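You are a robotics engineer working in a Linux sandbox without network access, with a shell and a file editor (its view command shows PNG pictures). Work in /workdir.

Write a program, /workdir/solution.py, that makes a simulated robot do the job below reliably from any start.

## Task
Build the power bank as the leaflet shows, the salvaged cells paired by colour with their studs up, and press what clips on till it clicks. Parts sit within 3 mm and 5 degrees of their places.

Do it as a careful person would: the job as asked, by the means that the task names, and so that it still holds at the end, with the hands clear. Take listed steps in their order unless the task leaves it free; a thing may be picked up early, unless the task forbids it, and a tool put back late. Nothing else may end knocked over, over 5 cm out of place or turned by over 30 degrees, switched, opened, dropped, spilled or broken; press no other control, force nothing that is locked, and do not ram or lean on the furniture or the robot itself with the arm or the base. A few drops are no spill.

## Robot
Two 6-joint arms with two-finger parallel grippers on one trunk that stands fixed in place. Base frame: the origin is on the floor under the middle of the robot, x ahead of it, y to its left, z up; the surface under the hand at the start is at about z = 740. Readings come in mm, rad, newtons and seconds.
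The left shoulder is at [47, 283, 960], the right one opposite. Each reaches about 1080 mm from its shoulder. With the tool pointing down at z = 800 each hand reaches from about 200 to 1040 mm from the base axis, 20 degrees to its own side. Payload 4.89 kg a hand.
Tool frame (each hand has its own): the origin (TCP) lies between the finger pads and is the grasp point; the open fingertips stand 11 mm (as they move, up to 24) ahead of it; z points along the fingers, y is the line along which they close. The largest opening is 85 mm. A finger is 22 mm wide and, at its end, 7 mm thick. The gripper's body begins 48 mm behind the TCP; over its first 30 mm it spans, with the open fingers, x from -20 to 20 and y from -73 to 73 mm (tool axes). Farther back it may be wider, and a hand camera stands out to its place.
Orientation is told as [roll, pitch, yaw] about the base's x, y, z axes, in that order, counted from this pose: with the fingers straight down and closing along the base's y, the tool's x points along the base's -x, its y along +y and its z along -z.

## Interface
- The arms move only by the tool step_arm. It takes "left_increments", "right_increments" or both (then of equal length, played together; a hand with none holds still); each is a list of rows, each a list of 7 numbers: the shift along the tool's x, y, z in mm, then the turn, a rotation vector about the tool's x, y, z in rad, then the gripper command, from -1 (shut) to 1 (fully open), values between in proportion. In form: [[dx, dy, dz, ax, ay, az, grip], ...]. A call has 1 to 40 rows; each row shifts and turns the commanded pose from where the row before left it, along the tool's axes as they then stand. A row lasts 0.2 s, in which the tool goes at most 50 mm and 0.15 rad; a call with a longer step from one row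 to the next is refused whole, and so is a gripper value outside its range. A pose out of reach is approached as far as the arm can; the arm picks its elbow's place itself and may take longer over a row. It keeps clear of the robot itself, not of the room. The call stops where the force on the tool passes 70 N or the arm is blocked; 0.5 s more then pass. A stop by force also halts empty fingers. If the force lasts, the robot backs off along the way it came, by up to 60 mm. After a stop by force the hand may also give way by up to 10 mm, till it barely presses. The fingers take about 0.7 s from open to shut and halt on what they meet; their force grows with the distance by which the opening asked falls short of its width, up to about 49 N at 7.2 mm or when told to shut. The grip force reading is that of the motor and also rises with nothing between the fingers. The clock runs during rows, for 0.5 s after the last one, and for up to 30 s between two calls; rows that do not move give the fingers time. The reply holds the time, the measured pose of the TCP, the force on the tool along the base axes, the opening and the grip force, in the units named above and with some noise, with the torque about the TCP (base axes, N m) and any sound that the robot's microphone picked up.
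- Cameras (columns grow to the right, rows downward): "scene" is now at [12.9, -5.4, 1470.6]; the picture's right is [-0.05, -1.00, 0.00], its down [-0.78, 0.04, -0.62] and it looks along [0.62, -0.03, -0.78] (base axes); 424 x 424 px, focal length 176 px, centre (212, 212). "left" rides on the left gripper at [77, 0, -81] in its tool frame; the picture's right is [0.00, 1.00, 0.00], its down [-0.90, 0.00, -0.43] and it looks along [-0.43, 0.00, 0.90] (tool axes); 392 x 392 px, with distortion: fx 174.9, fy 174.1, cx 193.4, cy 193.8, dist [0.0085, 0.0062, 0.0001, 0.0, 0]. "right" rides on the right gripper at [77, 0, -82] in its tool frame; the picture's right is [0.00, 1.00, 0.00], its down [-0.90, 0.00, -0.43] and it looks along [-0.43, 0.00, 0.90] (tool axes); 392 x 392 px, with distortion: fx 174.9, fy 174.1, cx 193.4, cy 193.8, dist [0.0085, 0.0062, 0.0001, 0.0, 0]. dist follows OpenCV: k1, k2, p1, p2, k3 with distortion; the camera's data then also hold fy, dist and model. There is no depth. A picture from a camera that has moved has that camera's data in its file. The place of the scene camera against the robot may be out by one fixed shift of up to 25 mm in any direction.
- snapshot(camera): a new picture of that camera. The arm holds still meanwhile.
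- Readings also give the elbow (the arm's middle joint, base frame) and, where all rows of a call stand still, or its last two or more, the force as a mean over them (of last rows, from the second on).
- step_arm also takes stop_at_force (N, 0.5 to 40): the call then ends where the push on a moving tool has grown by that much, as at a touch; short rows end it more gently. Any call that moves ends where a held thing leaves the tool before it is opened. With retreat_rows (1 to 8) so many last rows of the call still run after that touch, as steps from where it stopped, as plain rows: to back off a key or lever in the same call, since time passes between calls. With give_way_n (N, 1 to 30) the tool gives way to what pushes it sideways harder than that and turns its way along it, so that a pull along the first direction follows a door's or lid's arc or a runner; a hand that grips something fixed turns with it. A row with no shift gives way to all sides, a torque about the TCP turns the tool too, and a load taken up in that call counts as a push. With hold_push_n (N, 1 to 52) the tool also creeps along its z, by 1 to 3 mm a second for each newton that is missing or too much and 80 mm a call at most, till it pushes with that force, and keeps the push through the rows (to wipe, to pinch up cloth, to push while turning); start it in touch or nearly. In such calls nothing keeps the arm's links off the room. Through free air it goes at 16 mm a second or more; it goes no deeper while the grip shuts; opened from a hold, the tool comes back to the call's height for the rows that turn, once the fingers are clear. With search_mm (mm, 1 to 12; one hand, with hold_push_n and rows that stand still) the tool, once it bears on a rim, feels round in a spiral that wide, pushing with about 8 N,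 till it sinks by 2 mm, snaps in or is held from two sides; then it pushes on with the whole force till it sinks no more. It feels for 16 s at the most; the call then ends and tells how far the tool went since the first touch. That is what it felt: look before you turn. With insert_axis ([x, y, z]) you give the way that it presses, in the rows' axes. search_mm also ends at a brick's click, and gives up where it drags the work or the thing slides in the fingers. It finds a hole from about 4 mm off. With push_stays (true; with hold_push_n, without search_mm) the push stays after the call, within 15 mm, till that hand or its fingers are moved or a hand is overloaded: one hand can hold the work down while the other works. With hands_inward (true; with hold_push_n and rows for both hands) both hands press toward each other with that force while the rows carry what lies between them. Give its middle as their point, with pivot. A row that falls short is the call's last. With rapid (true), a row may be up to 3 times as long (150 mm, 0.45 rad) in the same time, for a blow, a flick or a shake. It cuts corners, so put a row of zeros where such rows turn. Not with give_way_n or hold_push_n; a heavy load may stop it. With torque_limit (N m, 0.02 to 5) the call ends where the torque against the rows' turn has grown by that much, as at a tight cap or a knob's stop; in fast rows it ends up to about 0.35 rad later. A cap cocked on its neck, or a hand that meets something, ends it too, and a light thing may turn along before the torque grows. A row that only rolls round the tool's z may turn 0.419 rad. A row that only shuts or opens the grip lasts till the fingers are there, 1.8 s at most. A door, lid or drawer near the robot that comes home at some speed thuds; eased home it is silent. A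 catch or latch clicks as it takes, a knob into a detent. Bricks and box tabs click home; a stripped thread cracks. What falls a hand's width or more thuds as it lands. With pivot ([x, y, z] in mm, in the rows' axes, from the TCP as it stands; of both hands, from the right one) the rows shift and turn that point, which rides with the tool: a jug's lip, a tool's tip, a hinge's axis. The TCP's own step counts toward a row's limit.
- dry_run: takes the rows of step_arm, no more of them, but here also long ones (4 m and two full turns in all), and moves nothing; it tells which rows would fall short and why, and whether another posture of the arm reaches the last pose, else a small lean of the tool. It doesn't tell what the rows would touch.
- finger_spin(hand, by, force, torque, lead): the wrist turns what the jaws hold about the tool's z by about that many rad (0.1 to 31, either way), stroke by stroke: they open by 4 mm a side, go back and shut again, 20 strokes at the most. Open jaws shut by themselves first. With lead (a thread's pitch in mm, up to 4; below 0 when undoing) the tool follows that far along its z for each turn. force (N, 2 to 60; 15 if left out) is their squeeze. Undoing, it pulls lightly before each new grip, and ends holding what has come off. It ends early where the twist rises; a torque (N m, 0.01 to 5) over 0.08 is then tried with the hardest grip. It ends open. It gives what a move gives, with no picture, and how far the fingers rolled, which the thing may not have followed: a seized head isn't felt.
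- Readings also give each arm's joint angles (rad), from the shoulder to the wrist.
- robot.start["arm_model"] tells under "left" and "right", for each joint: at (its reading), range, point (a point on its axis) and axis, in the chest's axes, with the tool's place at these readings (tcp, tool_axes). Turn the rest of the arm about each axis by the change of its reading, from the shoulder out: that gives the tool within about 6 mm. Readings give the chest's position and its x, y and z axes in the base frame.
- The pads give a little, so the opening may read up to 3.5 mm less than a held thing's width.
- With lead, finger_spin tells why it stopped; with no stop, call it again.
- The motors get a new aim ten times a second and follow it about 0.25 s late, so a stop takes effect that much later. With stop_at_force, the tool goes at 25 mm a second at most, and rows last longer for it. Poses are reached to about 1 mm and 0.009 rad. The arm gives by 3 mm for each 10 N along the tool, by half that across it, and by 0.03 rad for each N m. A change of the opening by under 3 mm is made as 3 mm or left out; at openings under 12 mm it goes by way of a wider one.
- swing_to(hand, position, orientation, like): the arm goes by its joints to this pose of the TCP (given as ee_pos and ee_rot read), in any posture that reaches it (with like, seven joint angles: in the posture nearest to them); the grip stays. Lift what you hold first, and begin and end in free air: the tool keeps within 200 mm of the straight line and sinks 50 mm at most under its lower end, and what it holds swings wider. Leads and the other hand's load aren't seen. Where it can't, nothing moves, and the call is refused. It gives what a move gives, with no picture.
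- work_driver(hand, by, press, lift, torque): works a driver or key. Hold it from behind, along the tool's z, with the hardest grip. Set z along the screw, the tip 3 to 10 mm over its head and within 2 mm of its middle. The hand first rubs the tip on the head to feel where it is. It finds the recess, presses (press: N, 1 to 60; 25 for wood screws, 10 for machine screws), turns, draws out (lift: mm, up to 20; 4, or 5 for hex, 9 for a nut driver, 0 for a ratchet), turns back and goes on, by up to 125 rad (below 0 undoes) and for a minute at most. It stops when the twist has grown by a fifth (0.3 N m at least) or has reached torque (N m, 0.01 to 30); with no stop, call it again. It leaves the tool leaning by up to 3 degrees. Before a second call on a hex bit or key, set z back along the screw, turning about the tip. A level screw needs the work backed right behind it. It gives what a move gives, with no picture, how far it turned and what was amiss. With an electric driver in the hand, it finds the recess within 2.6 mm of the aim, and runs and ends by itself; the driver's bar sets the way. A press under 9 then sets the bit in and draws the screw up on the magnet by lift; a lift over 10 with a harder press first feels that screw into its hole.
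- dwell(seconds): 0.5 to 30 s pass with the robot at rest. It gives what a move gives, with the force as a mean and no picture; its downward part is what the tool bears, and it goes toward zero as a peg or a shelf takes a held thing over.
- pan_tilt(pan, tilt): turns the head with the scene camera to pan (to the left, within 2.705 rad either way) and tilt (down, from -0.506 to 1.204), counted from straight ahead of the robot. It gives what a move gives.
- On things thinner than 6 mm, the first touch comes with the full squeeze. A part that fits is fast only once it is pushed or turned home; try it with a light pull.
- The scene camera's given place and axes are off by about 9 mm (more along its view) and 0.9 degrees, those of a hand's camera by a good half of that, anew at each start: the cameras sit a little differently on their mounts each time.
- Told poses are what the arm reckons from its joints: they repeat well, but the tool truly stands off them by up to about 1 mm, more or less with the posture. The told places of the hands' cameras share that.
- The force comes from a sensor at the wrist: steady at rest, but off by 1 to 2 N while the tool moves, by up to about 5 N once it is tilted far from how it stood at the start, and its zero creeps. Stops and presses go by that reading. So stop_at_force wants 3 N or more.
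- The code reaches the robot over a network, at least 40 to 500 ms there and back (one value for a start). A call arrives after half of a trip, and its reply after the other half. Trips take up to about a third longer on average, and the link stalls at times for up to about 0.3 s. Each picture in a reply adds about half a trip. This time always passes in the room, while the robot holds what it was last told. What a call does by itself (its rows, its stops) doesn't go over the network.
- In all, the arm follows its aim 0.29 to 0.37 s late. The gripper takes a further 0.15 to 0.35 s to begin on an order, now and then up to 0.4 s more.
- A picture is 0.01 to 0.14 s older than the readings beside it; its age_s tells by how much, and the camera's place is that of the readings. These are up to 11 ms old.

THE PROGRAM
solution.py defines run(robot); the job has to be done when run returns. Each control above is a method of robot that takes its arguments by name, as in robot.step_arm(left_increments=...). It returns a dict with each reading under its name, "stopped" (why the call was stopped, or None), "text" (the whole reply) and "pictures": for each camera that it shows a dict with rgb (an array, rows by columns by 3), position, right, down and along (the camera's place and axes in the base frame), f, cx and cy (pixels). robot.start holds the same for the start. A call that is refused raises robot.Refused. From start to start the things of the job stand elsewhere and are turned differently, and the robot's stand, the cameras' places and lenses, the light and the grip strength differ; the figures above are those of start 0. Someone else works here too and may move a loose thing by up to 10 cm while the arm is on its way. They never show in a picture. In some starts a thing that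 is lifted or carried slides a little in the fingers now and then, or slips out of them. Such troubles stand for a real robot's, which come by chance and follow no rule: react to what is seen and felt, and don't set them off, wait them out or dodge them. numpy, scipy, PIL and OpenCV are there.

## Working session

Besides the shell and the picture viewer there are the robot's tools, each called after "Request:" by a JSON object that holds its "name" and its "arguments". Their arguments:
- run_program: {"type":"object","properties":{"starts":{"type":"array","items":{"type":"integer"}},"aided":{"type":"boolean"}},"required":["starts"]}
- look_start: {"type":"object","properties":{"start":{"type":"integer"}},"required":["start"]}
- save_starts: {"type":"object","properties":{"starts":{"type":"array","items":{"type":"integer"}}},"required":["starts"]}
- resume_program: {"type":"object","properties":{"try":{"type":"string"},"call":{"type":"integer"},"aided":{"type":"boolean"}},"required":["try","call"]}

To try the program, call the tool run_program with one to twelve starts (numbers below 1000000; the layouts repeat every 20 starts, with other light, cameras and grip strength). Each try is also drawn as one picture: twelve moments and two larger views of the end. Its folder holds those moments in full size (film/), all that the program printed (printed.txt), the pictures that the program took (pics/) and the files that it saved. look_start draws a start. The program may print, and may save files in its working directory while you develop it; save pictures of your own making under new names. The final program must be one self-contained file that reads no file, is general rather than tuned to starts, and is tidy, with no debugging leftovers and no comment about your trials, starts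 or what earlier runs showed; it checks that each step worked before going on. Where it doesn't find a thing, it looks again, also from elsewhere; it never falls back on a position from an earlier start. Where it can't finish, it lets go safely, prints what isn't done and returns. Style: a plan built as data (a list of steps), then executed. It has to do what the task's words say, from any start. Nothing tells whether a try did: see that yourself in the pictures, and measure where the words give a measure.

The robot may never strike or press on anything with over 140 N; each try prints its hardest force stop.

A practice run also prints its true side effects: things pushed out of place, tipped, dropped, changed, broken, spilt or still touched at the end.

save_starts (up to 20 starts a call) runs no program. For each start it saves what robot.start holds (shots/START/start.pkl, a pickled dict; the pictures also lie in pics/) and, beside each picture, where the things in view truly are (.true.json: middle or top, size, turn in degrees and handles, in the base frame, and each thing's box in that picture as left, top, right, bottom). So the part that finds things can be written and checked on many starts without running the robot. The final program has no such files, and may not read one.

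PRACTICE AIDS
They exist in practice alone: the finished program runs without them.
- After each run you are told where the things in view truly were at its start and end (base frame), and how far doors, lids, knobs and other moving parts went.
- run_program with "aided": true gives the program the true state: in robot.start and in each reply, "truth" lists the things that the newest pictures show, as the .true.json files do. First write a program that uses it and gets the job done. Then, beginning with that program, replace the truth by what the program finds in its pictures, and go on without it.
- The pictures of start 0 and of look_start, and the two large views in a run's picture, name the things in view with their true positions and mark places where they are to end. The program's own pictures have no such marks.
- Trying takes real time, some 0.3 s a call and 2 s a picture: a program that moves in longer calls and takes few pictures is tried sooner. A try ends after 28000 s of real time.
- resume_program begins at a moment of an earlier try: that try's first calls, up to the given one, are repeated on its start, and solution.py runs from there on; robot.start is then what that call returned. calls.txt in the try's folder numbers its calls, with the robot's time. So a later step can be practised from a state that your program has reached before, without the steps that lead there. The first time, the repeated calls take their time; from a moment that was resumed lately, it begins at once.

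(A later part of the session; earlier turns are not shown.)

```bash
cd /workdir && cat src/3_vision.py
```

```text
# ------------------------------------------------------------------------------------------ vision

def tones_of(colours, white):
    """Colours in the terms of PAINTS."""
    logs = np.log(np.maximum(colours / white, 0) + .08) - np.log(1.08)
    return np.stack([logs.mean(-1), logs[..., 0] - logs[..., 1], logs[..., 2] - logs[..., 1]], -1)


class View:
    """One picture of a hand camera."""

    def __init__(self, picture, camera):
        self.camera = camera
        self.image = cv2.GaussianBlur(picture['rgb'].astype(np.float32), (0, 0), .5)
        u, _, v = np.linalg.svd(np.c_[picture['right'], picture['down'], picture['along']])
        self.told = pose(picture['position'], u @ v)
        self.focus = np.array([picture['f'], picture.get('fy', picture['f'])])
        self.middle = np.array([picture['cx'], picture['cy']])
        self.dist = picture.get('dist', np.zeros(5))
        self.hands = []

    @property
    def pose(self):
        return self.told @ self.camera.mount

    @property
    def eye(self):
        return self.pose[:3, 3]

    def pixel(self, points):
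        """Where points, given in the camera's axes, lie in the picture."""
        depth = np.maximum(points[..., 2], 1e-3)
        x, y = points[..., 0] / depth, points[..., 1] / depth
        k1, k2, p1, p2, k3 = self.dist
        r = np.minimum(x * x + y * y, 4)
        bent = [x * k + 2 * p1 * x * y + p2 * (r + 2 * x * x), y * k + p1 * (r + 2 * y * y) + 2 * p2 * x * y]
        return np.stack(bent, -1) * self.focus + self.middle

    def project(self, points):
        return self.pixel(apply(inv(self.pose), points))

    def shows(self, pixels):
        return ((pixels > 3) & (pixels < np.array(self.image.shape[1::-1]) - 4)).all(-1)

    def sample(self, pixels):
        return cv2.remap(self.image, pixels.astype(np.float32), None, cv2.INTER_CUBIC,
                         borderMode=cv2.BORDER_REPLICATE)

    def tones(self, pixels):
        return tones_of(self.sample(pixels), self.camera.white)

    def colours(self, points, others):
        """The colours of those points that are in plain view."""
        pixels = self.project(points)
        return self.sample(pixels[None])[0][self.shows(pixels) & ~self.hidden(unit(points - self.eye), np.inf, others)]

    def hidden(self, rays, reach, others, paints=()):
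        """The rays on which a hand or another body comes within reach, or shows one of these paints."""
        eye, hidden = self.eye, np.zeros(len(rays), bool)
        paints = [*paints, *(ALIKE[paint] for paint in paints if paint in ALIKE)]
        for body in self.hands + others:
            middle = body.centre - eye
            if (middle @ middle - (rays @ middle) ** 2).min(initial=np.inf) < body.model.radius ** 2:
                depth, index = body.cast(eye, rays)
                hidden |= (depth < reach) | np.isin(body.model.paints, paints)[index]
        return hidden

    def edges_of(self, body, others):
        """The model's edge points that should show, with tangents, lengths and the paints on either side."""
        model, eye = body.model, apply(inv(body.pose), self.eye)
        facing = (model.faces * (eye - model.points)[:, None]).sum(2) > 0
        sharp = model.faces.prod(1).sum(1) < .5
        keep = np.flatnonzero((facing.sum(1) == 1) | (facing.all(1) & sharp))
        points, tangents = model.points[keep], model.tangents[keep]
        rays, reach = unit(points - eye), np.linalg.norm(points - eye, axis=1)
        aside = unit(np.cross(rays, tangents))
        sides = np.stack([model.paints[model.cast(eye, unit(points + k * aside - eye))[1]] for k in (.3, -.3)], 1)
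        seen = (sides[:, 0] != sides[:, 1]) & (model.cast(eye, rays)[0] > reach - .3)
        for k in (1.5, -1.5):
            seen &= ~self.hidden(unit(points + k * aside - eye) @ body.pose[:3, :3].T, reach - 1, others)
        return points[seen], tangents[seen], model.lengths[keep][seen], sides[seen]

    def edges_near(self, pixels, along, reach):
        """For each pixel the normal, the way along it to the nearest colour edge, and that edge's strength."""
        normals = np.c_[-along[:, 1], along[:, 0]]
        steps = np.arange(-reach - 1, reach + 1.01, .25)
        line = pixels[:, None] + steps[:, None] * normals[:, None]
        profile = sum(self.sample(line + k * along[:, None]) for k in (-.7, 0, .7)) / 3
        slope = np.linalg.norm(profile[:, 4:] - profile[:, :-4], axis=2)
        before, here, after, steps = slope[:, :-2], slope[:, 1:-1], slope[:, 2:], steps[3:-3]
        merit = here * ((here >= before) & (here > after)) * np.exp(-(steps / reach) ** 2)
        best = np.arange(len(pixels)), merit.argmax(1)
        bend = np.minimum(before[best] - 2 * here[best] + after[best], -1e-6)
        way = steps[best[1]] + .25 * np.clip(.5 * (before[best] - after[best]) / bend, -1, 1)
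        return normals, way, np.where((merit[best] > 0) & self.shows(pixels), here[best], 0)


def nudge(x):
    """The pose made of three shifts (mm) and three turns (degrees)."""
    return pose(x[:3], rot(x[3:6] * DEG))


def fit_edges(body, views, others, spread, axes=np.eye(3), reaches=(3, 2, 1.5, 1.5), camera=None):
    """The body moved till its edges lie on those of the pictures.

    `spread` tells how far it may shift along and turn about `axes`. With a camera, the place of that
    camera on its hand is fitted as well.
    """
    frame = pose(body.centre, axes)
    spread = np.r_[spread, [6, 6, 6, .7, .7, .7] if camera else []]
    x = np.r_[np.zeros(6), camera.mount[:3, 3], rotvec(camera.mount) / DEG] if camera else np.zeros(6)

    def placed(x):
        return frame @ nudge(x) @ inv(frame) @ body.pose

    def in_camera(x, view):
        return inv(view.told @ nudge(x[6:]) if camera else view.pose) @ placed(x)

    for round_, reach in enumerate(reaches):
        if round_ % 3 == 0:
            edges = [(view, *view.edges_of(Body(body.model, placed(x)), others)) for view in views]
        stiffness, pull = np.diag(spread ** -2.), -x / spread ** 2
        for view, points, tangents, lengths, sides in edges:
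            if len(points) < 4:
                continue
            pixels = view.pixel(apply(in_camera(x, view), points))
            along = unit(view.pixel(apply(in_camera(x, view), points + .3 * tangents)) - pixels)
            normals, way, strength = view.edges_near(pixels, along, reach)
            slopes = np.array([((view.pixel(apply(in_camera(x + dx, view), points)) - pixels) * normals).sum(1)
                               for dx in np.eye(len(x)) * .01]) / .01
            faint = np.isin(sides, ('pit', 'grey')).any(1) & (sides != '').all(1)
            weights = lengths * np.where(faint, .25, 1) * np.clip((strength - 3) / 12, 0, 1)
            weights /= 1 + (way / (.3 * reach)) ** 2
            stiffness += (slopes * weights) @ slopes.T
            pull += slopes @ (weights * way)
        x += np.linalg.solve(stiffness, pull)
        if camera:
            camera.mount = nudge(x[6:])
    return Body(body.model, placed(x))


def misfit(tones, paint):
    """How far colours lie outside the range of a paint."""
    low, high = np.array(PAINTS[paint]).T
    return ((np.maximum(np.maximum(low - tones, tones - high), 0) / [.1, .03, .03]) ** 2).sum(-1)


def votes(tones, tint, paint, off_mat):
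    """From -1 to 1: do the colours show this paint, rather than the ground or something else?"""
    mat, tones = misfit(tones, 'mat'), tones - tint
    ground = np.minimum(mat, np.where(off_mat, misfit(tones, 'table'), 6))
    own = misfit(tones, paint)
    if paint == 'white':
        own = np.minimum(own, misfit(tones, 'grey') + 2)
    return np.tanh((np.minimum(ground, 6) - own - .3) / 2)


class Patch:
    """What one view shows about a point, on an even grid of rays."""

    def __init__(self, view, model, centre, search, cell, ground, others):
        self.eye, self.cell, self.centre = view.eye, cell, centre
        self.ahead = unit(centre - self.eye)
        across = unit(np.cross(self.ahead, view.pose[:3, 1]))
        self.axes = np.array([across, np.cross(self.ahead, across)])
        count = int((1.15 * model.radius + 1.5 * search) / cell) + 4
        self.size, steps = 2 * count + 1, np.arange(-count, count + 1) * cell
        points = centre + grid(steps, steps) @ self.axes
        self.rays, pixels = unit(points - self.eye), view.project(points)
        tones = view.tones(pixels.reshape(self.size, self.size, 2)).reshape(-1, 3)
        self.seen = view.shows(pixels) & ~view.hidden(self.rays, np.linalg.norm(centre - self.eye), others,
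                                                      model.paints[:-1])
        rim = self.seen & (np.linalg.norm(points - centre, axis=1) > model.radius + 3) & (abs(tones[:, 0]) < .5)
        if rim.sum() > 20:
            tones[:, 0] -= np.median(tones[rim, 0])
        off_mat = ground.beyond(self.eye + self.rays * ((MAT_Z - self.eye[2]) / self.rays[:, 2:])) > -4
        known = {paint: votes(tones, view.camera.tint, paint, off_mat) * self.seen for paint in set(model.paints[:-1])}
        self.votes = np.array([np.maximum(known[s.paint], known[model.paint if s.mark and s.paint == 'black'
                                                                else s.paint]) for s in model.solids])
        self.light = tones[:, 0] - tones[:, 1:].sum(1) / 3 + np.maximum(tones[:, 1:].max(1), 0)
        self.spill = np.maximum(known[model.paint], 0)

    def score(self, body, shifts):
        """For each shift of the body, in mm2: the area that speaks for it, that is in view, and that it has."""
        index = body.cast(self.eye, self.rays)[1]
        inside = (index >= 0).astype(np.uint8).reshape(self.size, self.size)
        near, far = (cv2.dilate(inside, np.ones((k, k), np.uint8)) for k in (3, 7))
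        cells, ring = np.flatnonzero(inside), np.flatnonzero(far - near)
        start = body.centre - self.eye
        drift = ((start + shifts) / ((start + shifts) @ self.ahead)[:, None] - start / (start @ self.ahead))
        steps = np.round(drift @ self.axes.T * np.linalg.norm(self.centre - self.eye) / self.cell).astype(int)
        steps = steps[:, :1] * self.size + steps[:, 1:]
        at, around = (cells + steps) % len(index), (ring + steps) % len(index)
        merit = self.votes[index[cells], at].sum(1) - self.spill[around].sum(1)
        return np.array([merit, self.seen[at].sum(1), np.full(len(at), len(cells))]) * self.cell ** 2

    def pattern(self, body):
        """How well the light and dark markings of the body show where they should (mm2)."""
        index = body.cast(self.eye, self.rays)[1].reshape(self.size, self.size)
        inside = cv2.erode(((index >= 0) & self.seen.reshape(index.shape)) * 1., np.ones((3, 3)))

        def blurred(values, width):
            return cv2.GaussianBlur(values * inside, (0, 0), width) / (cv2.GaussianBlur(inside, (0, 0), width) + 1e-6)

        shades = np.array([SHADES.get(paint, 0.) for paint in body.model.paints])[index]
        due, shown = (blurred(v, .7) - blurred(v, 4) for v in (shades, self.light.reshape(index.shape)))
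        return (inside * due * (shown - .3 * due)).sum() * self.cell ** 2


class Ground:
    """The table with the work board on it."""

    def __init__(self, origin=None):
        self.origin = origin

    def beyond(self, points):
        """How far points lie outside the work board's outline; below zero within it."""
        if self.origin is None:
            return np.zeros(np.shape(points)[:-1])
        local = (points - self.origin)[..., :2]
        return np.maximum(MAT.low[:2] - local, local - MAT.high[:2]).max(-1)

    def height(self, points):
        return np.where(self.beyond(points) <= 0, MAT_Z, TABLE_Z)

    def lay(self, model, rotation, spot):
        """The model lying level with its middle over the spot."""
        body = Body(model, pose(spot, rotation[:3, :3]) @ shift(*-model.centre))
        return Body(model, shift(z=self.height(spot) - body.bottom) @ body.pose)

    def rests(self, body):
        """The ways in which a level body can lie where it is: flat, or leaning on the work board's edge."""
        centre, model = body.centre, body.model
        outside = self.beyond(apply(body.pose, model.corners))
        ways = [shift(z=level - body.bottom) @ body.pose
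                for level, may in ((MAT_Z, self.beyond(centre) < 3), (TABLE_Z, outside.min() > -2)) if may]
        if outside.min() < 0 < outside.max():
            outward = unit([self.beyond(centre + d) - self.beyond(centre - d) for d in (X, Y, Z)])
            for lean in range(45):
                T = pose(centre) @ turn(np.cross(Z, outward), lean) @ pose(-centre) @ body.pose
                skin = apply(T, model.skin)
                lift = TABLE_Z - skin[:, 2].min()
                if (skin[:, 2] + lift > self.height(skin) - .4).all():
                    ways.append(shift(z=lift) @ T)
                    break
        return [Body(model, T) for T in ways] or [body]

    def freedom(self, body):
        """How far a resting body may be shifted and turned to suit the pictures."""
        return (10, 10, 1, 2, 2, 10) if lean(body) > .5 else (10, 10, .4, .02, .02, 10)


class Shelf(Ground):
    """The top of the work, for a part that has come to lie there."""

    def __init__(self, origin, level):
        super().__init__(origin)
        self.level = level

    def height(self, points):
        return np.full(np.shape(points)[:-1], self.level)

    def rests(self, body):
        return [body]

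    def freedom(self, body):
        return 10, 10, 2, 4, 4, 10


def standing_on(up):
    """The turn that brings this axis of a part to point up."""
    return turn(np.cross(up, Z), 90) if up[2] == 0 else turn(X, 90 - 90 * up[2])


def upright(body):
    """The body standing level on the work board, at the same spot and heading."""
    T = body.pose
    return Body(body.model, shift(*T[:2, 3], MAT_Z) @ turn(Z, np.arctan2(T[1, 0], T[0, 0]) / DEG))


@dataclass(eq=False)
class Match:
    """A pose of a part and how well the pictures bear it out."""
    body: Body
    merit: float            # the area that speaks for it (mm2 a view), markings counting many times
    share: float = 0.       # the share of its area that has the right colour
    outline: float = 0.     # the share of its outline that shows as an edge
    crisp: float = 0.       # the share of its outline that an edge follows very closely
    in_view: float = 0.     # the share of its area that nothing hides

    @property
    def quality(self):
        return (self.share + 2 * self.outline) / 3

    @property
    def sure(self):
        return self.share > .15 and self.quality > .5

    @property
    def absent(self):
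        """Whether the place is in view and does not show the part."""
        return self.in_view > .4 and self.outline < .5 and not self.sure


def outline_shown(body, views, others):
    """The shares of the body's outline along which the pictures have an edge: near by, and right on it."""
    shown, whole = np.zeros(2), 0
    for view in views:
        points, tangents, lengths, sides = view.edges_of(body, others)
        if len(points):
            pixels = view.project(apply(body.pose, points))
            along = unit(view.project(apply(body.pose, points + .3 * tangents)) - pixels)
            _, way, strength = view.edges_near(pixels, along, 3)
            lengths = lengths * (sides == '').any(1) * view.shows(pixels)
            shown += [abs(way) < 1, np.exp(-4 * way ** 2)] @ (lengths * np.clip(strength / 6 - .5, 0, 1))
            whole += lengths.sum()
    return shown / max(whole, 4 * body.model.radius)


def rate(body, views, ground, others):
    patches = [Patch(view, body.model, body.centre, 0, 1., ground, others) for view in views]
    merit, area, whole = sum(patch.score(body, np.zeros((1, 3))) for patch in patches)[:, 0]
    marks = sum(patch.pattern(body) for patch in patches)
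    return Match(body, (merit + 20 * marks) / len(views), merit / (max(area, .5 * whole / len(views)) + 30),
                 *outline_shown(body, views, others), area / max(whole, 1))


def guesses(kind, views, spot, search, ground, others):
    """Rough matches of a part near the spot, the best first."""
    cell = max(1.3, kind.model.radius / 13)
    steps = np.arange(-(search // cell), search // cell + 1) * cell
    shifts, found, patches = grid(steps, steps, [0]), [], {}
    for up in kind.rests:
        period = 360 / kind.spins if up[2] else 360
        for yaw in np.arange(0, period, 15 if period > 30 else period):
            body = ground.lay(kind.model, turn(Z, yaw) @ standing_on(up), spot)
            level = round(body.centre[2] / 10)
            if level not in patches:
                patches[level] = [Patch(v, kind.model, body.centre, search, cell, ground, others) for v in views]
            merit = sum(patch.score(body, shifts)[0] for patch in patches[level])
            found.append(Match(body.moved(pose(shifts[merit.argmax()])), merit.max()))
    return ranked(kind, found)


def ranked(kind, matches):
    """The best first. A plain part stands upright unless the pictures clearly say otherwise."""
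    def worth(match):
        return (match.crisp or match.merit) * (1 + .35 * (match.body.pose[2, 2] > .7)) if kind.plain else match.merit

    return sorted(matches, key=worth, reverse=True)


def apart(kind, a, b):
    """The distance and the angle between two poses of a part, its symmetry left aside."""
    relative = inv(a.pose) @ b.pose
    if kind.spins == ROUND:
        turned = angle(relative[:3, 2], Z)
    else:
        turned = min(np.linalg.norm(rotvec(relative @ turn(Z, 360 * k / kind.spins))) / DEG
                     for k in range(kind.spins))
    return np.linalg.norm(a.centre - b.centre), turned


def lean(body):
    """How many degrees the body is off lying flat on one of its sides."""
    return np.arccos(min(1, np.abs(body.pose[2, :3]).max())) / DEG


def flips(kind, body):
    """The body turned over in each way that keeps its outline but makes a difference."""
    middle, found = pose(kind.model.centre), [body]
    for axis in (X, Y, Z):
        flipped = Body(body.model, body.pose @ middle @ turn(axis, 180) @ inv(middle))
        if all(apart(kind, flipped, other)[1] > 90 for other in found):
            found.append(flipped)
    return found[1:]


def seems_reversed(kind, match, views, ground, others, factor):
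    """Whether the pictures bear the part out better, by this factor, when it is turned over."""
    return match.sure and not kind.plain and any(rate(body, views, ground, others).merit > factor * match.merit
                                                for body in flips(kind, match.body))


def recognise(kind, views, spot, ground, others, search=12):
    """The fitted matches of a part near the spot, the best first."""
    def fit(level):
        for body in ground.rests(level):
            body = fit_edges(body, views, others, ground.freedom(body))
            matches[rate(body, views, ground, others)] = level

    rough, tried, matches = guesses(kind, views, spot, search, ground, others), [], {}
    for guess in rough:
        axes = guess.body.pose[:3, :3]
        fresh = all(np.abs(np.diag(axes.T @ other)).min() < .7 for other in tried)
        if not tried or kind.plain or fresh and len(tried) < 4 and guess.merit > .8 * rough[0].merit:
            tried.append(axes)
            outline = fit_edges(Body(kind.model.bare, guess.body.pose), views, others, (10, 10, 3, .02, .02, 10),
                                reaches=(6, 5, 4, 3, 2))
            fit(Body(kind.model, outline.pose))
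    for flipped in flips(kind, matches[ranked(kind, matches)[0]]):
        fit(flipped)
    return ranked(kind, matches)


def likely_spots(kind, views, area, ground, others, count=5):
    """The spots within the area (spans of x and y) where the views show most of the part's paint."""
    model, found, best = kind.model, [], []
    paints = list(kind.signs or [model.paint])
    xs, ys = (np.arange(low, high, 3.) for low, high in area)
    spots, size = grid(xs, ys, [0]), model.high - model.low
    off_mat = ground.beyond(spots) > -4
    for height in {round(np.abs(up) @ size / 20) * 10 + 2 for up in kind.rests}:
        spots[:, 2] = ground.height(spots) + height
        total, number = 0, 0
        for view in views:
            pixels, reach = view.project(spots), np.linalg.norm(spots - view.eye, axis=1)
            seen = view.shows(pixels)
            seen[seen] = ~view.hidden(unit(spots[seen] - view.eye), reach[seen] + 15, others, paints)
            tones = view.tones(pixels.reshape(len(xs), len(ys), 2)).reshape(-1, 3)
            total += seen * np.max([votes(tones, view.camera.tint, paint, off_mat) for paint in paints], 0).clip(0)
            number += seen
        shown = (total / (number + .3)).reshape(len(xs), len(ys))
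        shown = cv2.GaussianBlur(shown, (0, 0), model.radius / 6) - cv2.GaussianBlur(shown, (0, 0), model.radius / 2)
        peaks = np.flatnonzero((shown == cv2.dilate(shown, np.ones((7, 7)))) & (shown > .015))
        found += [(shown.flat[k], spots[k].copy()) for k in peaks]
    for _, spot in sorted(found, key=lambda f: -f[0]):
        if len(best) < count and all(np.linalg.norm((spot - other)[:2]) > 15 for other in best):
            best.append(spot)
    return best
```

```bash
cd /workdir && cat src/4_arm.py src/5_bench.py
```

```text
# -------------------------------------------------------------------------------------------- arms

DOWN = turn(Y, 180)     # the tool's axes with the fingers straight down
WIDEST = 85.
SOUNDS = {'snap': 'click', 'click': 'click', 'pop': 'pop'}      # of a clip that takes, and of one that comes off
CAMERA = pose((77, 0, -81.5), np.array([[0, -.902, -.431], [1, 0, 0], [0, -.431, .902]]))


class Trouble(Exception):
    """A step did not go as it should."""


@lru_cache(None)
def gripper(width):
    """The hand with its camera, in the tool's axes."""
    h, t = width / 2, tip(width)
    links = [(11, [(h, t), (h + 7, t), (h + 8, t - 38), (h, t - 38)]),
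             (11, [(h + 6, t - 8), (h + 12.5, t - 17), (h + 14, t - 40), (h + 6, t - 40)]),
             (14, [(h + 2, t - 36), (h + 14, t - 36), (h + 31, t - 46), (h + 31, t - 57), (h + 2, t - 48)]),
             (20, [(h + 1, t - 39), (h + 12, t - 39), (h + 13, t - 50), (19, -80), (7, -80), (7, -72)]),
             (10, [(h + 20, t - 50), (h + 31, t - 50), (70, -75), (66, -96), (30, -96)])]
    fingers = [Solid(np.array([(x, side * y, z) for x in (-half, half) for y, z in outline]), 'hand')
               for half, outline in links for side in (1, -1)]
    palm = Solid(np.r_[lathe((43, -200), (43, -95)), box((-28, 28), (-30, 30), (-64,))], 'hand')
    return Model(*fingers, palm, Solid(box((40, 105), (-24, 24), (-122, -84)), 'hand'), spacing=4)


def tool(position, yaw=0., pitch=0.):
    return pose(position) @ turn(Z, yaw) @ turn(Y, pitch) @ DOWN


def aim(target, distance, yaw, pitch, right=0., down=0.):
    """The tool's pose at which its camera has the target so many degrees off the picture's middle."""
    point = apply(CAMERA, distance * unit([np.tan(right * DEG), np.tan(down * DEG), 1]))
    return tool(target, yaw, pitch) @ pose(-point)


def raised(T, height):
    return shift(z=max(0., height - T[2, 3])) @ T


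class Hand:
    """An arm with its gripper and camera."""

    def __init__(self, robot, side, heard):
        self.robot, self.side, self.sign, self.heard = robot, side, 1 if side == 'left' else -1, heard
        self.mount, self.white, self.tint = np.eye(4), np.ones(3), np.zeros(3)
        self.opening, self.held = WIDEST, None
        self.read(robot.start)
        arm = robot.start['arm_model'][side]
        points, across = np.array(arm['point']), np.array(arm['axis'][1])
        self.shoulder = points[0] + robot.start['chest position']
        self.offset = (points[6] - points[0]) @ across
        reach, along = arm['tcp'] - points[5], np.array(arm['axis'][6])
        self.wrist = np.linalg.norm(np.cross(reach, along)), abs(reach @ along)
        self.length = sum(np.linalg.norm(np.cross(points[b] - points[a], across)) for a, b in ((1, 3), (3, 4)))

    def read(self, reply):
        rotation = Rotation.from_euler('xyz', reply[self.side + '_ee_rot']).as_matrix()
        self.pose = pose(reply[self.side + '_ee_pos'], rotation) @ DOWN
        self.width = reply[self.side + '_gripper_width']

    @property
    def holds(self):
        return self.held is not None and self.width > max(self.opening + 1.2, self.held.grasp.width - 5)

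    def bodies(self, T=None, opening=None):
        """The hand and what it holds, as they are or as they would be."""
        T = self.pose if T is None else T
        width = self.width if opening is None or self.held else opening
        return [Body(gripper(round(width)), T)] + ([self.held.body.moved(T)] if self.held else [])

    def posture(self, T):
        """The arm's heading, the roll of its wrist (degrees), and whether it gets there with ease."""
        wrist = T[:3, 3] - self.wrist[1] * T[:3, 2] - self.shoulder
        heading = np.arctan2(wrist[1], wrist[0]) - np.arcsin(self.offset / max(np.hypot(*wrist[:2]), 200))
        across = np.array([-np.sin(heading), np.cos(heading), 0])
        link = unit(np.cross(T[:3, 2], across))
        span = np.linalg.norm(np.cross(wrist - self.wrist[0] * link, across)) / self.length
        roll = np.arctan2(-link @ T[:3, 1], -link @ T[:3, 0]) / DEG
        clear = (self.shoulder + wrist - self.wrist[0] * link)[2] > MAT_Z + 160
        return heading / DEG, roll, clear and .3 < span < .975 and abs(T[:3, 2] @ across) < .92 and abs(roll) < 165

    def reaches(self, *poses):
        return all(self.posture(T)[2] for T in poses)

    def way(self, start, end, step):
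        """Poses along the straight line, no more than `step` mm apart. The wrist never winds past its stop."""
        def parts(T):
            swing = unit(np.cross(-Z, T[:3, 2])) * angle(-Z, T[:3, 2]) * DEG
            flat, heading = rot(-swing) @ (T @ DOWN)[:3, :3], self.posture(T)[0] * DEG
            twist = (np.arctan2(flat[1, 0], flat[0, 0]) - heading + np.pi) % (2 * np.pi) + heading - np.pi
            return np.r_[T[:3, 3], swing[:2], twist]

        a, b = parts(start), parts(end)
        count = int(max(np.linalg.norm((b - a)[:3]), 340 * np.linalg.norm((b - a)[3:])) / step) + 1
        return [pose(c[:3], rot([*c[3:5], 0]) @ rot(c[5] * Z)) @ DOWN for c in np.linspace(a, b, count + 1)[1:]]

    def play(self, poses, **options):
        """Runs through the poses and gives the last reply."""
        steps = [inv(a) @ b for a, b in zip([self.pose] + poses, poses)]
        rows = [[*map(float, D[:3, 3]), *map(float, rotvec(D)), 2 * self.opening / WIDEST - 1] for D in steps]
        for first in range(0, len(rows), 40):
            reply = self.robot.step_arm(**{self.side + '_increments': rows[first:first + 40]}, **options)
            self.read(reply)
            self.heard.update(SOUNDS[word] for word in re.findall(r'\w+', reply['text']) if word in SOUNDS)
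            if self.held and not self.holds:
                raise Trouble(f'the {self.held.kind.name} slipped out of the fingers')
            if reply['stopped']:
                break
        return reply

    def move(self, *stops, step=45):
        """Goes through free air."""
        poses = [T for a, b in zip((self.pose, *stops), stops) for T in self.way(a, b, step)]
        reply = self.play(poses + poses[-1:])
        if reply['stopped'] or np.linalg.norm((self.pose - stops[-1])[:3, 3]) > 30:
            raise Trouble(f'the {self.side} arm was held up: {reply["stopped"]}')

    def settle(self, T):
        """Goes to the pose as exactly as the arm can."""
        for _ in range(4):
            error = inv(self.pose) @ T
            if np.linalg.norm(error[:3, 3]) < .6 and np.linalg.norm(rotvec(error)) < .6 * DEG:
                return
            self.move(T, step=25)

    def feel(self, T, force, step=4.):
        """Goes toward the pose till the push has grown by that force. Tells whether it did."""
        return bool(self.play(self.way(self.pose, T, step), stop_at_force=force)['stopped'])

    def grip(self, opening):
        self.opening = opening
        self.play([self.pose] * 3)


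# ------------------------------------------------------------------------------------------- bench

SURVEYS = [[((760, 230, 1000), 0), ((530, 230, 1000), 0)],
           [((700, 380, 990), 35), ((500, 380, 990), 35), ((680, 60, 990), -35), ((480, 60, 990), -35)]]
BASE_AREA = np.array([(450, 850), (-300, 300)])
PARTS_AREAS = np.array([[(-260, 190), (-370, 440)], [(-340, 280), (-450, 520)]])    # about the base
CORE = Model(Solid(slab(8, 8, (-4, 4))))    # what no two things can share
PARK = (430, 480, 1020)
DETOURS = [(480, 150, 990), (600, 300, 1020)]
CALIBRATION = [(190, -85, 0, 0, 5), (230, -40, 0, -28, -10), (240, 0, 10, 0, -32), (230, 40, 0, 28, -10),
               (190, 85, 0, 0, 5), (220, 0, -25, 0, 0)]


@dataclass(eq=False)
class Part:
    """A loose part. While it is held, its body is given in the tool's axes."""
    kind: Kind
    body: Body
    grasp: Grasp = None
    quality: float = 1.     # of the match by which it was found; 1 once it has been seen from close by
    doubt: float = 12.      # how far off it may lie
    missed: bool = False    # whether the fingers have once come back from it empty


@lru_cache(None)
def assembly(steps):
    """The base with the parts of these steps on it, leaving out what the cover hides."""
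    names = [step.name for step in steps]
    shown = steps[names.index('cover'):] if 'cover' in names else steps
    return Model(*BASE.solids, *[Solid(s.corners + step.home, s.paint, s.mark)
                                 for step in shown for s in step.kind.model.solids], spacing=2)


class Bench:
    """Where everything is, and the ways to look at it and to get past it."""

    def __init__(self, robot):
        self.heard = Counter()
        self.hands = [Hand(robot, side, self.heard) for side in ('left', 'right')]
        self.robot, self.ground, self.fixed = robot, Ground(), []
        self.base, self.seen_by = None, None
        self.loose, self.done, self.false_leads = [], [], []

    def other(self, hand):
        return self.hands[hand is self.hands[0]]

    def nearest(self, point):
        """Both hands, the one on whose side the point lies first."""
        return self.hands if point[1] >= 0 else self.hands[::-1]

    @property
    def to_do(self):
        return [step for step in PLAN if step not in self.done]

    @property
    def work(self):
        return Body(assembly(tuple(self.done)), self.base)

    def things(self, *but):
        """All that stands on the ground."""
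        work = [] if self.base is None or 'work' in but else [self.work]
        return self.fixed + work + [part.body for part in self.loose if part not in but]

    def floor(self):
        return [Body(TABLE, np.eye(4))] + ([Body(MAT, pose(self.ground.origin))] if self.fixed else [])

    def room(self, bodies, obstacles, within):
        return min((body.gap(other, within) for body in bodies for other in obstacles), default=within)

    def is_free(self, hand, T, margin):
        obstacles = self.things() + self.floor() + self.other(hand).bodies()
        return hand.reaches(T) and self.room(hand.bodies(T, WIDEST), obstacles, margin) >= margin

    def travel(self, hand, goal, opening=WIDEST):
        """Takes the hand to the pose: straight where the way is clear, else over the top."""
        obstacles = self.things() + self.floor() + self.other(hand).bodies()
        start, widest = hand.pose, max(opening, hand.width)

        def is_clear(stops, most):
            for T in (T for a, b in zip([start] + stops, stops) for T in hand.way(a, b, 14)):
                margin = min(most, *(.2 * np.linalg.norm((T - end)[:3, 3]) - 1 for end in (start, goal)))
                if margin > 0 and (not hand.reaches(T) or self.room(hand.bodies(T, widest), obstacles, margin) < margin):
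                    return False
            return True

        ways = [[goal]] + [[raised(start, height), raised(goal, height), goal] for height in (890, 940, 990)]
        ways += [[raised(start, 960), tool((x, hand.sign * y, z)), raised(goal, 960), goal] for x, y, z in DETOURS]
        choices = [(way, 15) for way in ways] + [(way, most) for most in (6, 1.5) for way in ways[2:]]
        stops = next((way for way, most in choices if is_clear(way, most)), None)
        if not stops:
            raise Trouble(f'the {hand.side} hand finds no clear way')
        if not hand.held:
            hand.opening = opening
        hand.move(*stops)

    def park(self, hand):
        spot = np.array(PARK) * (1, hand.sign, 1)
        if np.linalg.norm(hand.pose[:3, 3] - spot) > 30:
            self.travel(hand, tool(spot))

    def snapshot(self, hand):
        view = View(self.robot.snapshot(camera=hand.side)['pictures'][hand.side], hand)
        view.hands = [h.bodies()[0] for h in self.hands]
        return view

    def look(self, hand, T):
        self.travel(hand, T)
        return self.snapshot(hand)

    def viewpoints(self, hand, target, things, used=(), distance=185):
        """Two poses, far apart and unlike those used, from which the hand's camera sees the target."""
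        found = {}
        for yaw in (-60, 60, -30, 30, -95, 95, 0, -130, 130, -15, 15):
            if len(found) == 2 or any(abs(yaw - y) < 70 for y in found) or any(abs(yaw - y) < 30 for y in used):
                continue
            for more, pitch in product((0, 30, 60), (-12, 5)):
                T = aim(target, distance + more, yaw, pitch, 0, -4)
                eye = (T @ CAMERA)[:3, 3]
                in_view = all(body.cast(eye, unit([target - eye]))[0] > distance + more for body in things)
                if in_view and self.is_free(hand, T, 12):
                    found[yaw] = T
                    break
        return found

    def views_of(self, hand, target, things, used=(), distance=185):
        """Pictures of the target from two sides, by their yaw."""
        self.park(self.other(hand))
        poses = self.viewpoints(hand, target, things, used, distance)
        order = sorted(poses, key=lambda yaw: -poses[yaw][:3, 0] @ hand.pose[:3, 0])
        return {yaw: self.look(hand, poses[yaw]) for yaw in order}

    def overview(self, round_):
        """Pictures of the whole bench from above; from other places in each round."""
        views = []
        for hand in self.hands:
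            self.park(self.other(hand))
            views += [self.look(hand, tool(np.array(spot) * (1, hand.sign, 1), yaw * hand.sign))
                      for spot, yaw in SURVEYS[round_ % len(SURVEYS)]]
        return views

    def balance(self, views):
        """Takes the work board, the yellowest of the wide surfaces, as each camera's white."""
        points = grid(*[np.arange(low, high, 8) for low, high in ((450, 800), (-400, 400))], [MAT_Z])
        for hand in self.hands:
            colours = np.vstack([view.colours(points, self.things()) for view in views if view.camera is hand])
            rank = np.argsort(colours[:, 2] / (colours[:, 1] + 1))
            hand.white = np.median(colours[rank[len(rank) // 10:len(rank) // 2]], axis=0)

    def measure_tint(self, views):
        """Measures how the table's hue differs from its paint in each camera; that holds for the other paints too."""
        strip = grid(np.arange(-65, -15, 8), np.arange(0, 340, 8), [0]) + MAT.low + self.ground.origin
        for hand in self.hands:
            colours = np.vstack([view.colours(strip, []) for view in views if view.camera is hand])
            if len(colours):
                hue = np.median(tones_of(colours, hand.white), axis=0) - np.mean(PAINTS['table'], axis=1)
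                hand.tint = np.clip(hue, -.08, .08) * (0, 1, 1)

    def candidates(self, kind, views, area):
        """Rough matches of a kind of part within the area, the best first."""
        others, found = self.things(), []
        for spot in likely_spots(kind, views, area, self.ground, others):
            near = [v for v in views if len(v.colours(spot[None], self.fixed[len(NESTS):]))]
            near = sorted(near, key=lambda v: np.linalg.norm(v.eye - spot) + 5 * abs(angle(v.eye - spot, Z) - 30))[:3]
            for guess in guesses(kind, near, spot, 5 + .7 * kind.model.radius, self.ground, others)[:1] if near else []:
                if guess.merit > -.1 * kind.model.radius ** 2:
                    body = fit_edges(guess.body, near, others, (5, 5, 3, 3, 3, 8), reaches=(3, 2, 1.5))
                    found.append(rate(body, near, self.ground, others))
        return sorted(found, key=lambda match: -match.quality)

    def find_base(self):
        """Finds the base and, with it as a gauge, how each camera sits on its hand. Gives the first pictures."""
        views = []
        for round_ in range(len(SURVEYS)):
            views += self.overview(round_)
            self.balance(views)
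            for match in self.candidates(BASE_KIND, views, BASE_AREA)[:2]:
                if match.share > .3 and self.calibrate(upright(match.body)):
                    self.measure_tint(views)
                    return views
        raise Trouble('the base is not to be found')

    def calibrate(self, rough):
        for hand in self.hands[::-1]:
            self.park(self.other(hand))
            stances = [[aim(rough.centre, distance, yaw - hand.sign * more, *rest) for more in range(0, 91, 15)]
                       for distance, yaw, *rest in CALIBRATION]
            views = [self.look(hand, T) for ways in stances for T in [T for T in ways if hand.reaches(T)][:1]]
            outline = fit_edges(Body(BASE.bare, rough.pose), views, [], (20, 20, .4, .01, .01, 10),
                                reaches=(14, 12, 10, 8, 6, 4, 3, 2), camera=hand)
            ways = [Body(BASE, outline.pose @ turn(Z, yaw)) for yaw in (0, 180)]
            match = max((rate(body, views, self.ground, []) for body in ways), key=lambda m: m.merit)
            if not match.sure:
                hand.mount = np.eye(4)
                return False
            rough = upright(fit_edges(upright(match.body), views, [], (20, 20, .02, .01, .01, 10), camera=hand))
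            around = apply(rough.pose, grid(np.arange(-200, 200, 10), np.arange(-130, 130, 10), [0]))
            hand.white = np.median(np.vstack([view.colours(around, [rough]) for view in views]), axis=0)
        self.base, self.seen_by = rough.pose, hand
        self.ground = Ground(np.r_[rough.pose[:2, 3], MAT_Z])
        self.fixed = [Body(model, pose(self.ground.origin)) for model in (*NESTS, LEAFLET, OTHER_WORK)]
        return True

    def missing(self, kind):
        """How many parts of this kind are neither fitted nor known to lie about."""
        return sum(step.kind is kind for step in self.to_do) - sum(p.kind is kind for p in self.loose)

    def take_stock(self, views, round_):
        """Finds, roughly, the parts that are missing: the plain cases first."""
        area = PARTS_AREAS[min(round_, 1)] + self.ground.origin[:2, None]
        self.loose = [part for part in self.loose if part.quality > .5]
        for least, kind in product((.38, .3), KINDS.values()):
            for match in self.candidates(kind, views, area) if self.missing(kind) else []:
                taken = self.room([Body(CORE, pose(match.body.centre))], self.things()[len(NESTS):], 3) <= 0
                tried = any(lead.kind is kind and apart(kind, lead.body, match.body)[0] < 8 for lead in self.false_leads)
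                if self.missing(kind) and match.quality > least and match.share > .1 and not taken and not tried:
                    self.loose.append(Part(kind, match.body, quality=match.quality))

    def ground_of(self, body):
        """What the body lies on."""
        over_work = (np.abs(apply(inv(self.base), body.centre)) < BASE.high + 5)[:2].all()
        return Shelf(self.ground.origin, body.bottom) if over_work else self.ground

    def examine(self, part):
        """Looks at a part and its neighbours from close by. Gives the pictures, or none if it is not there."""
        spot, others, ground = part.body.centre, self.things(part), self.ground_of(part.body)
        hand = max(self.nearest(spot), key=lambda h: len(self.viewpoints(h, spot, others)))
        views, best = {}, Match(part.body, 0)
        for _ in range(2):
            views |= self.views_of(hand, spot, others, views)
            if views:
                best, *rest = recognise(part.kind, list(views.values()), spot, ground, others, part.doubt)
                rivals = [m.merit for m in rest if apart(part.kind, m.body, best.body)[1] > 135]
                if len(views) > 1 and best.sure and (part.kind.plain or max(rivals, default=0) < .96 * best.merit):
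                    break
        if not best.sure:
            self.loose.remove(part)
            self.false_leads.append(part)
            return []
        part.body, part.quality, part.doubt, views = best.body, 1., 12., list(views.values())
        for neighbour in self.loose:
            if neighbour is not part and part.body.gap(neighbour.body, 50) < 50:
                match = recognise(neighbour.kind, views, neighbour.body.centre, self.ground, self.things(neighbour))[0]
                if match.sure:
                    neighbour.body = match.body
        return views

    def survey(self, views=(), first_round=0):
        """Looks over the bench, from more places as long as parts are missing. Doubtful finds are examined."""
        views = list(views)
        for round_ in range(first_round, first_round + len(SURVEYS)):
            if round_ > first_round or not views:
                views += self.overview(round_)
            self.take_stock(views, round_)
            for part in [part for part in self.loose if part.quality <= .5]:
                self.examine(part)
            if not any(self.missing(kind) for kind in KINDS.values()):
                break

    def find(self, kind):
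        """A loose part of this kind, with close pictures of it."""
        for round_ in range(4):
            if self.missing(kind):
                self.survey([], round_)
            parts = [part for part in self.loose if part.kind is kind]
            for part in sorted(parts, key=lambda p: np.linalg.norm(p.body.centre - self.work.centre))[:1]:
                views = self.examine(part)
                if views:
                    return part, views
            if round_ == 1:
                self.loose, self.false_leads = [], []
        raise Trouble(f'the {kind.name} is not to be found')

    def locate_work(self, hand):
        """Measures the base's pose with this hand, looking farther afield if it has moved. Gives the pictures."""
        kind = Kind('base', self.work.model, [Z], 1, [])
        for round_ in range(len(SURVEYS) + 1):
            others = self.things('work')
            views = list(self.views_of(hand, self.work.centre, others, distance=200).values())
            others += [body for h in self.hands for body in h.bodies()[1:]]
            if views:
                work = fit_edges(self.work, views, others, (5, 5, .4, .02, .02, 3), reaches=(5, 4, 3, 2, 1.5, 1.5))
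                match = rate(work, views, self.ground, others)
                if match.outline < .7:
                    match = max(match, recognise(kind, views, work.centre, self.ground, others, 25)[0],
                                key=lambda m: m.quality)
                if match.sure and match.body.pose[2, 2] > .99:
                    self.base, self.seen_by = upright(match.body).pose, hand
                    return views
            last, self.base = self.base, None
            try:
                found = self.candidates(kind, self.overview(round_), PARTS_AREAS[0] + last[:2, 3:])
            finally:
                self.base = last
            if found:
                self.base = upright(found[0].body).pose
        raise Trouble('the base is not to be found')
```

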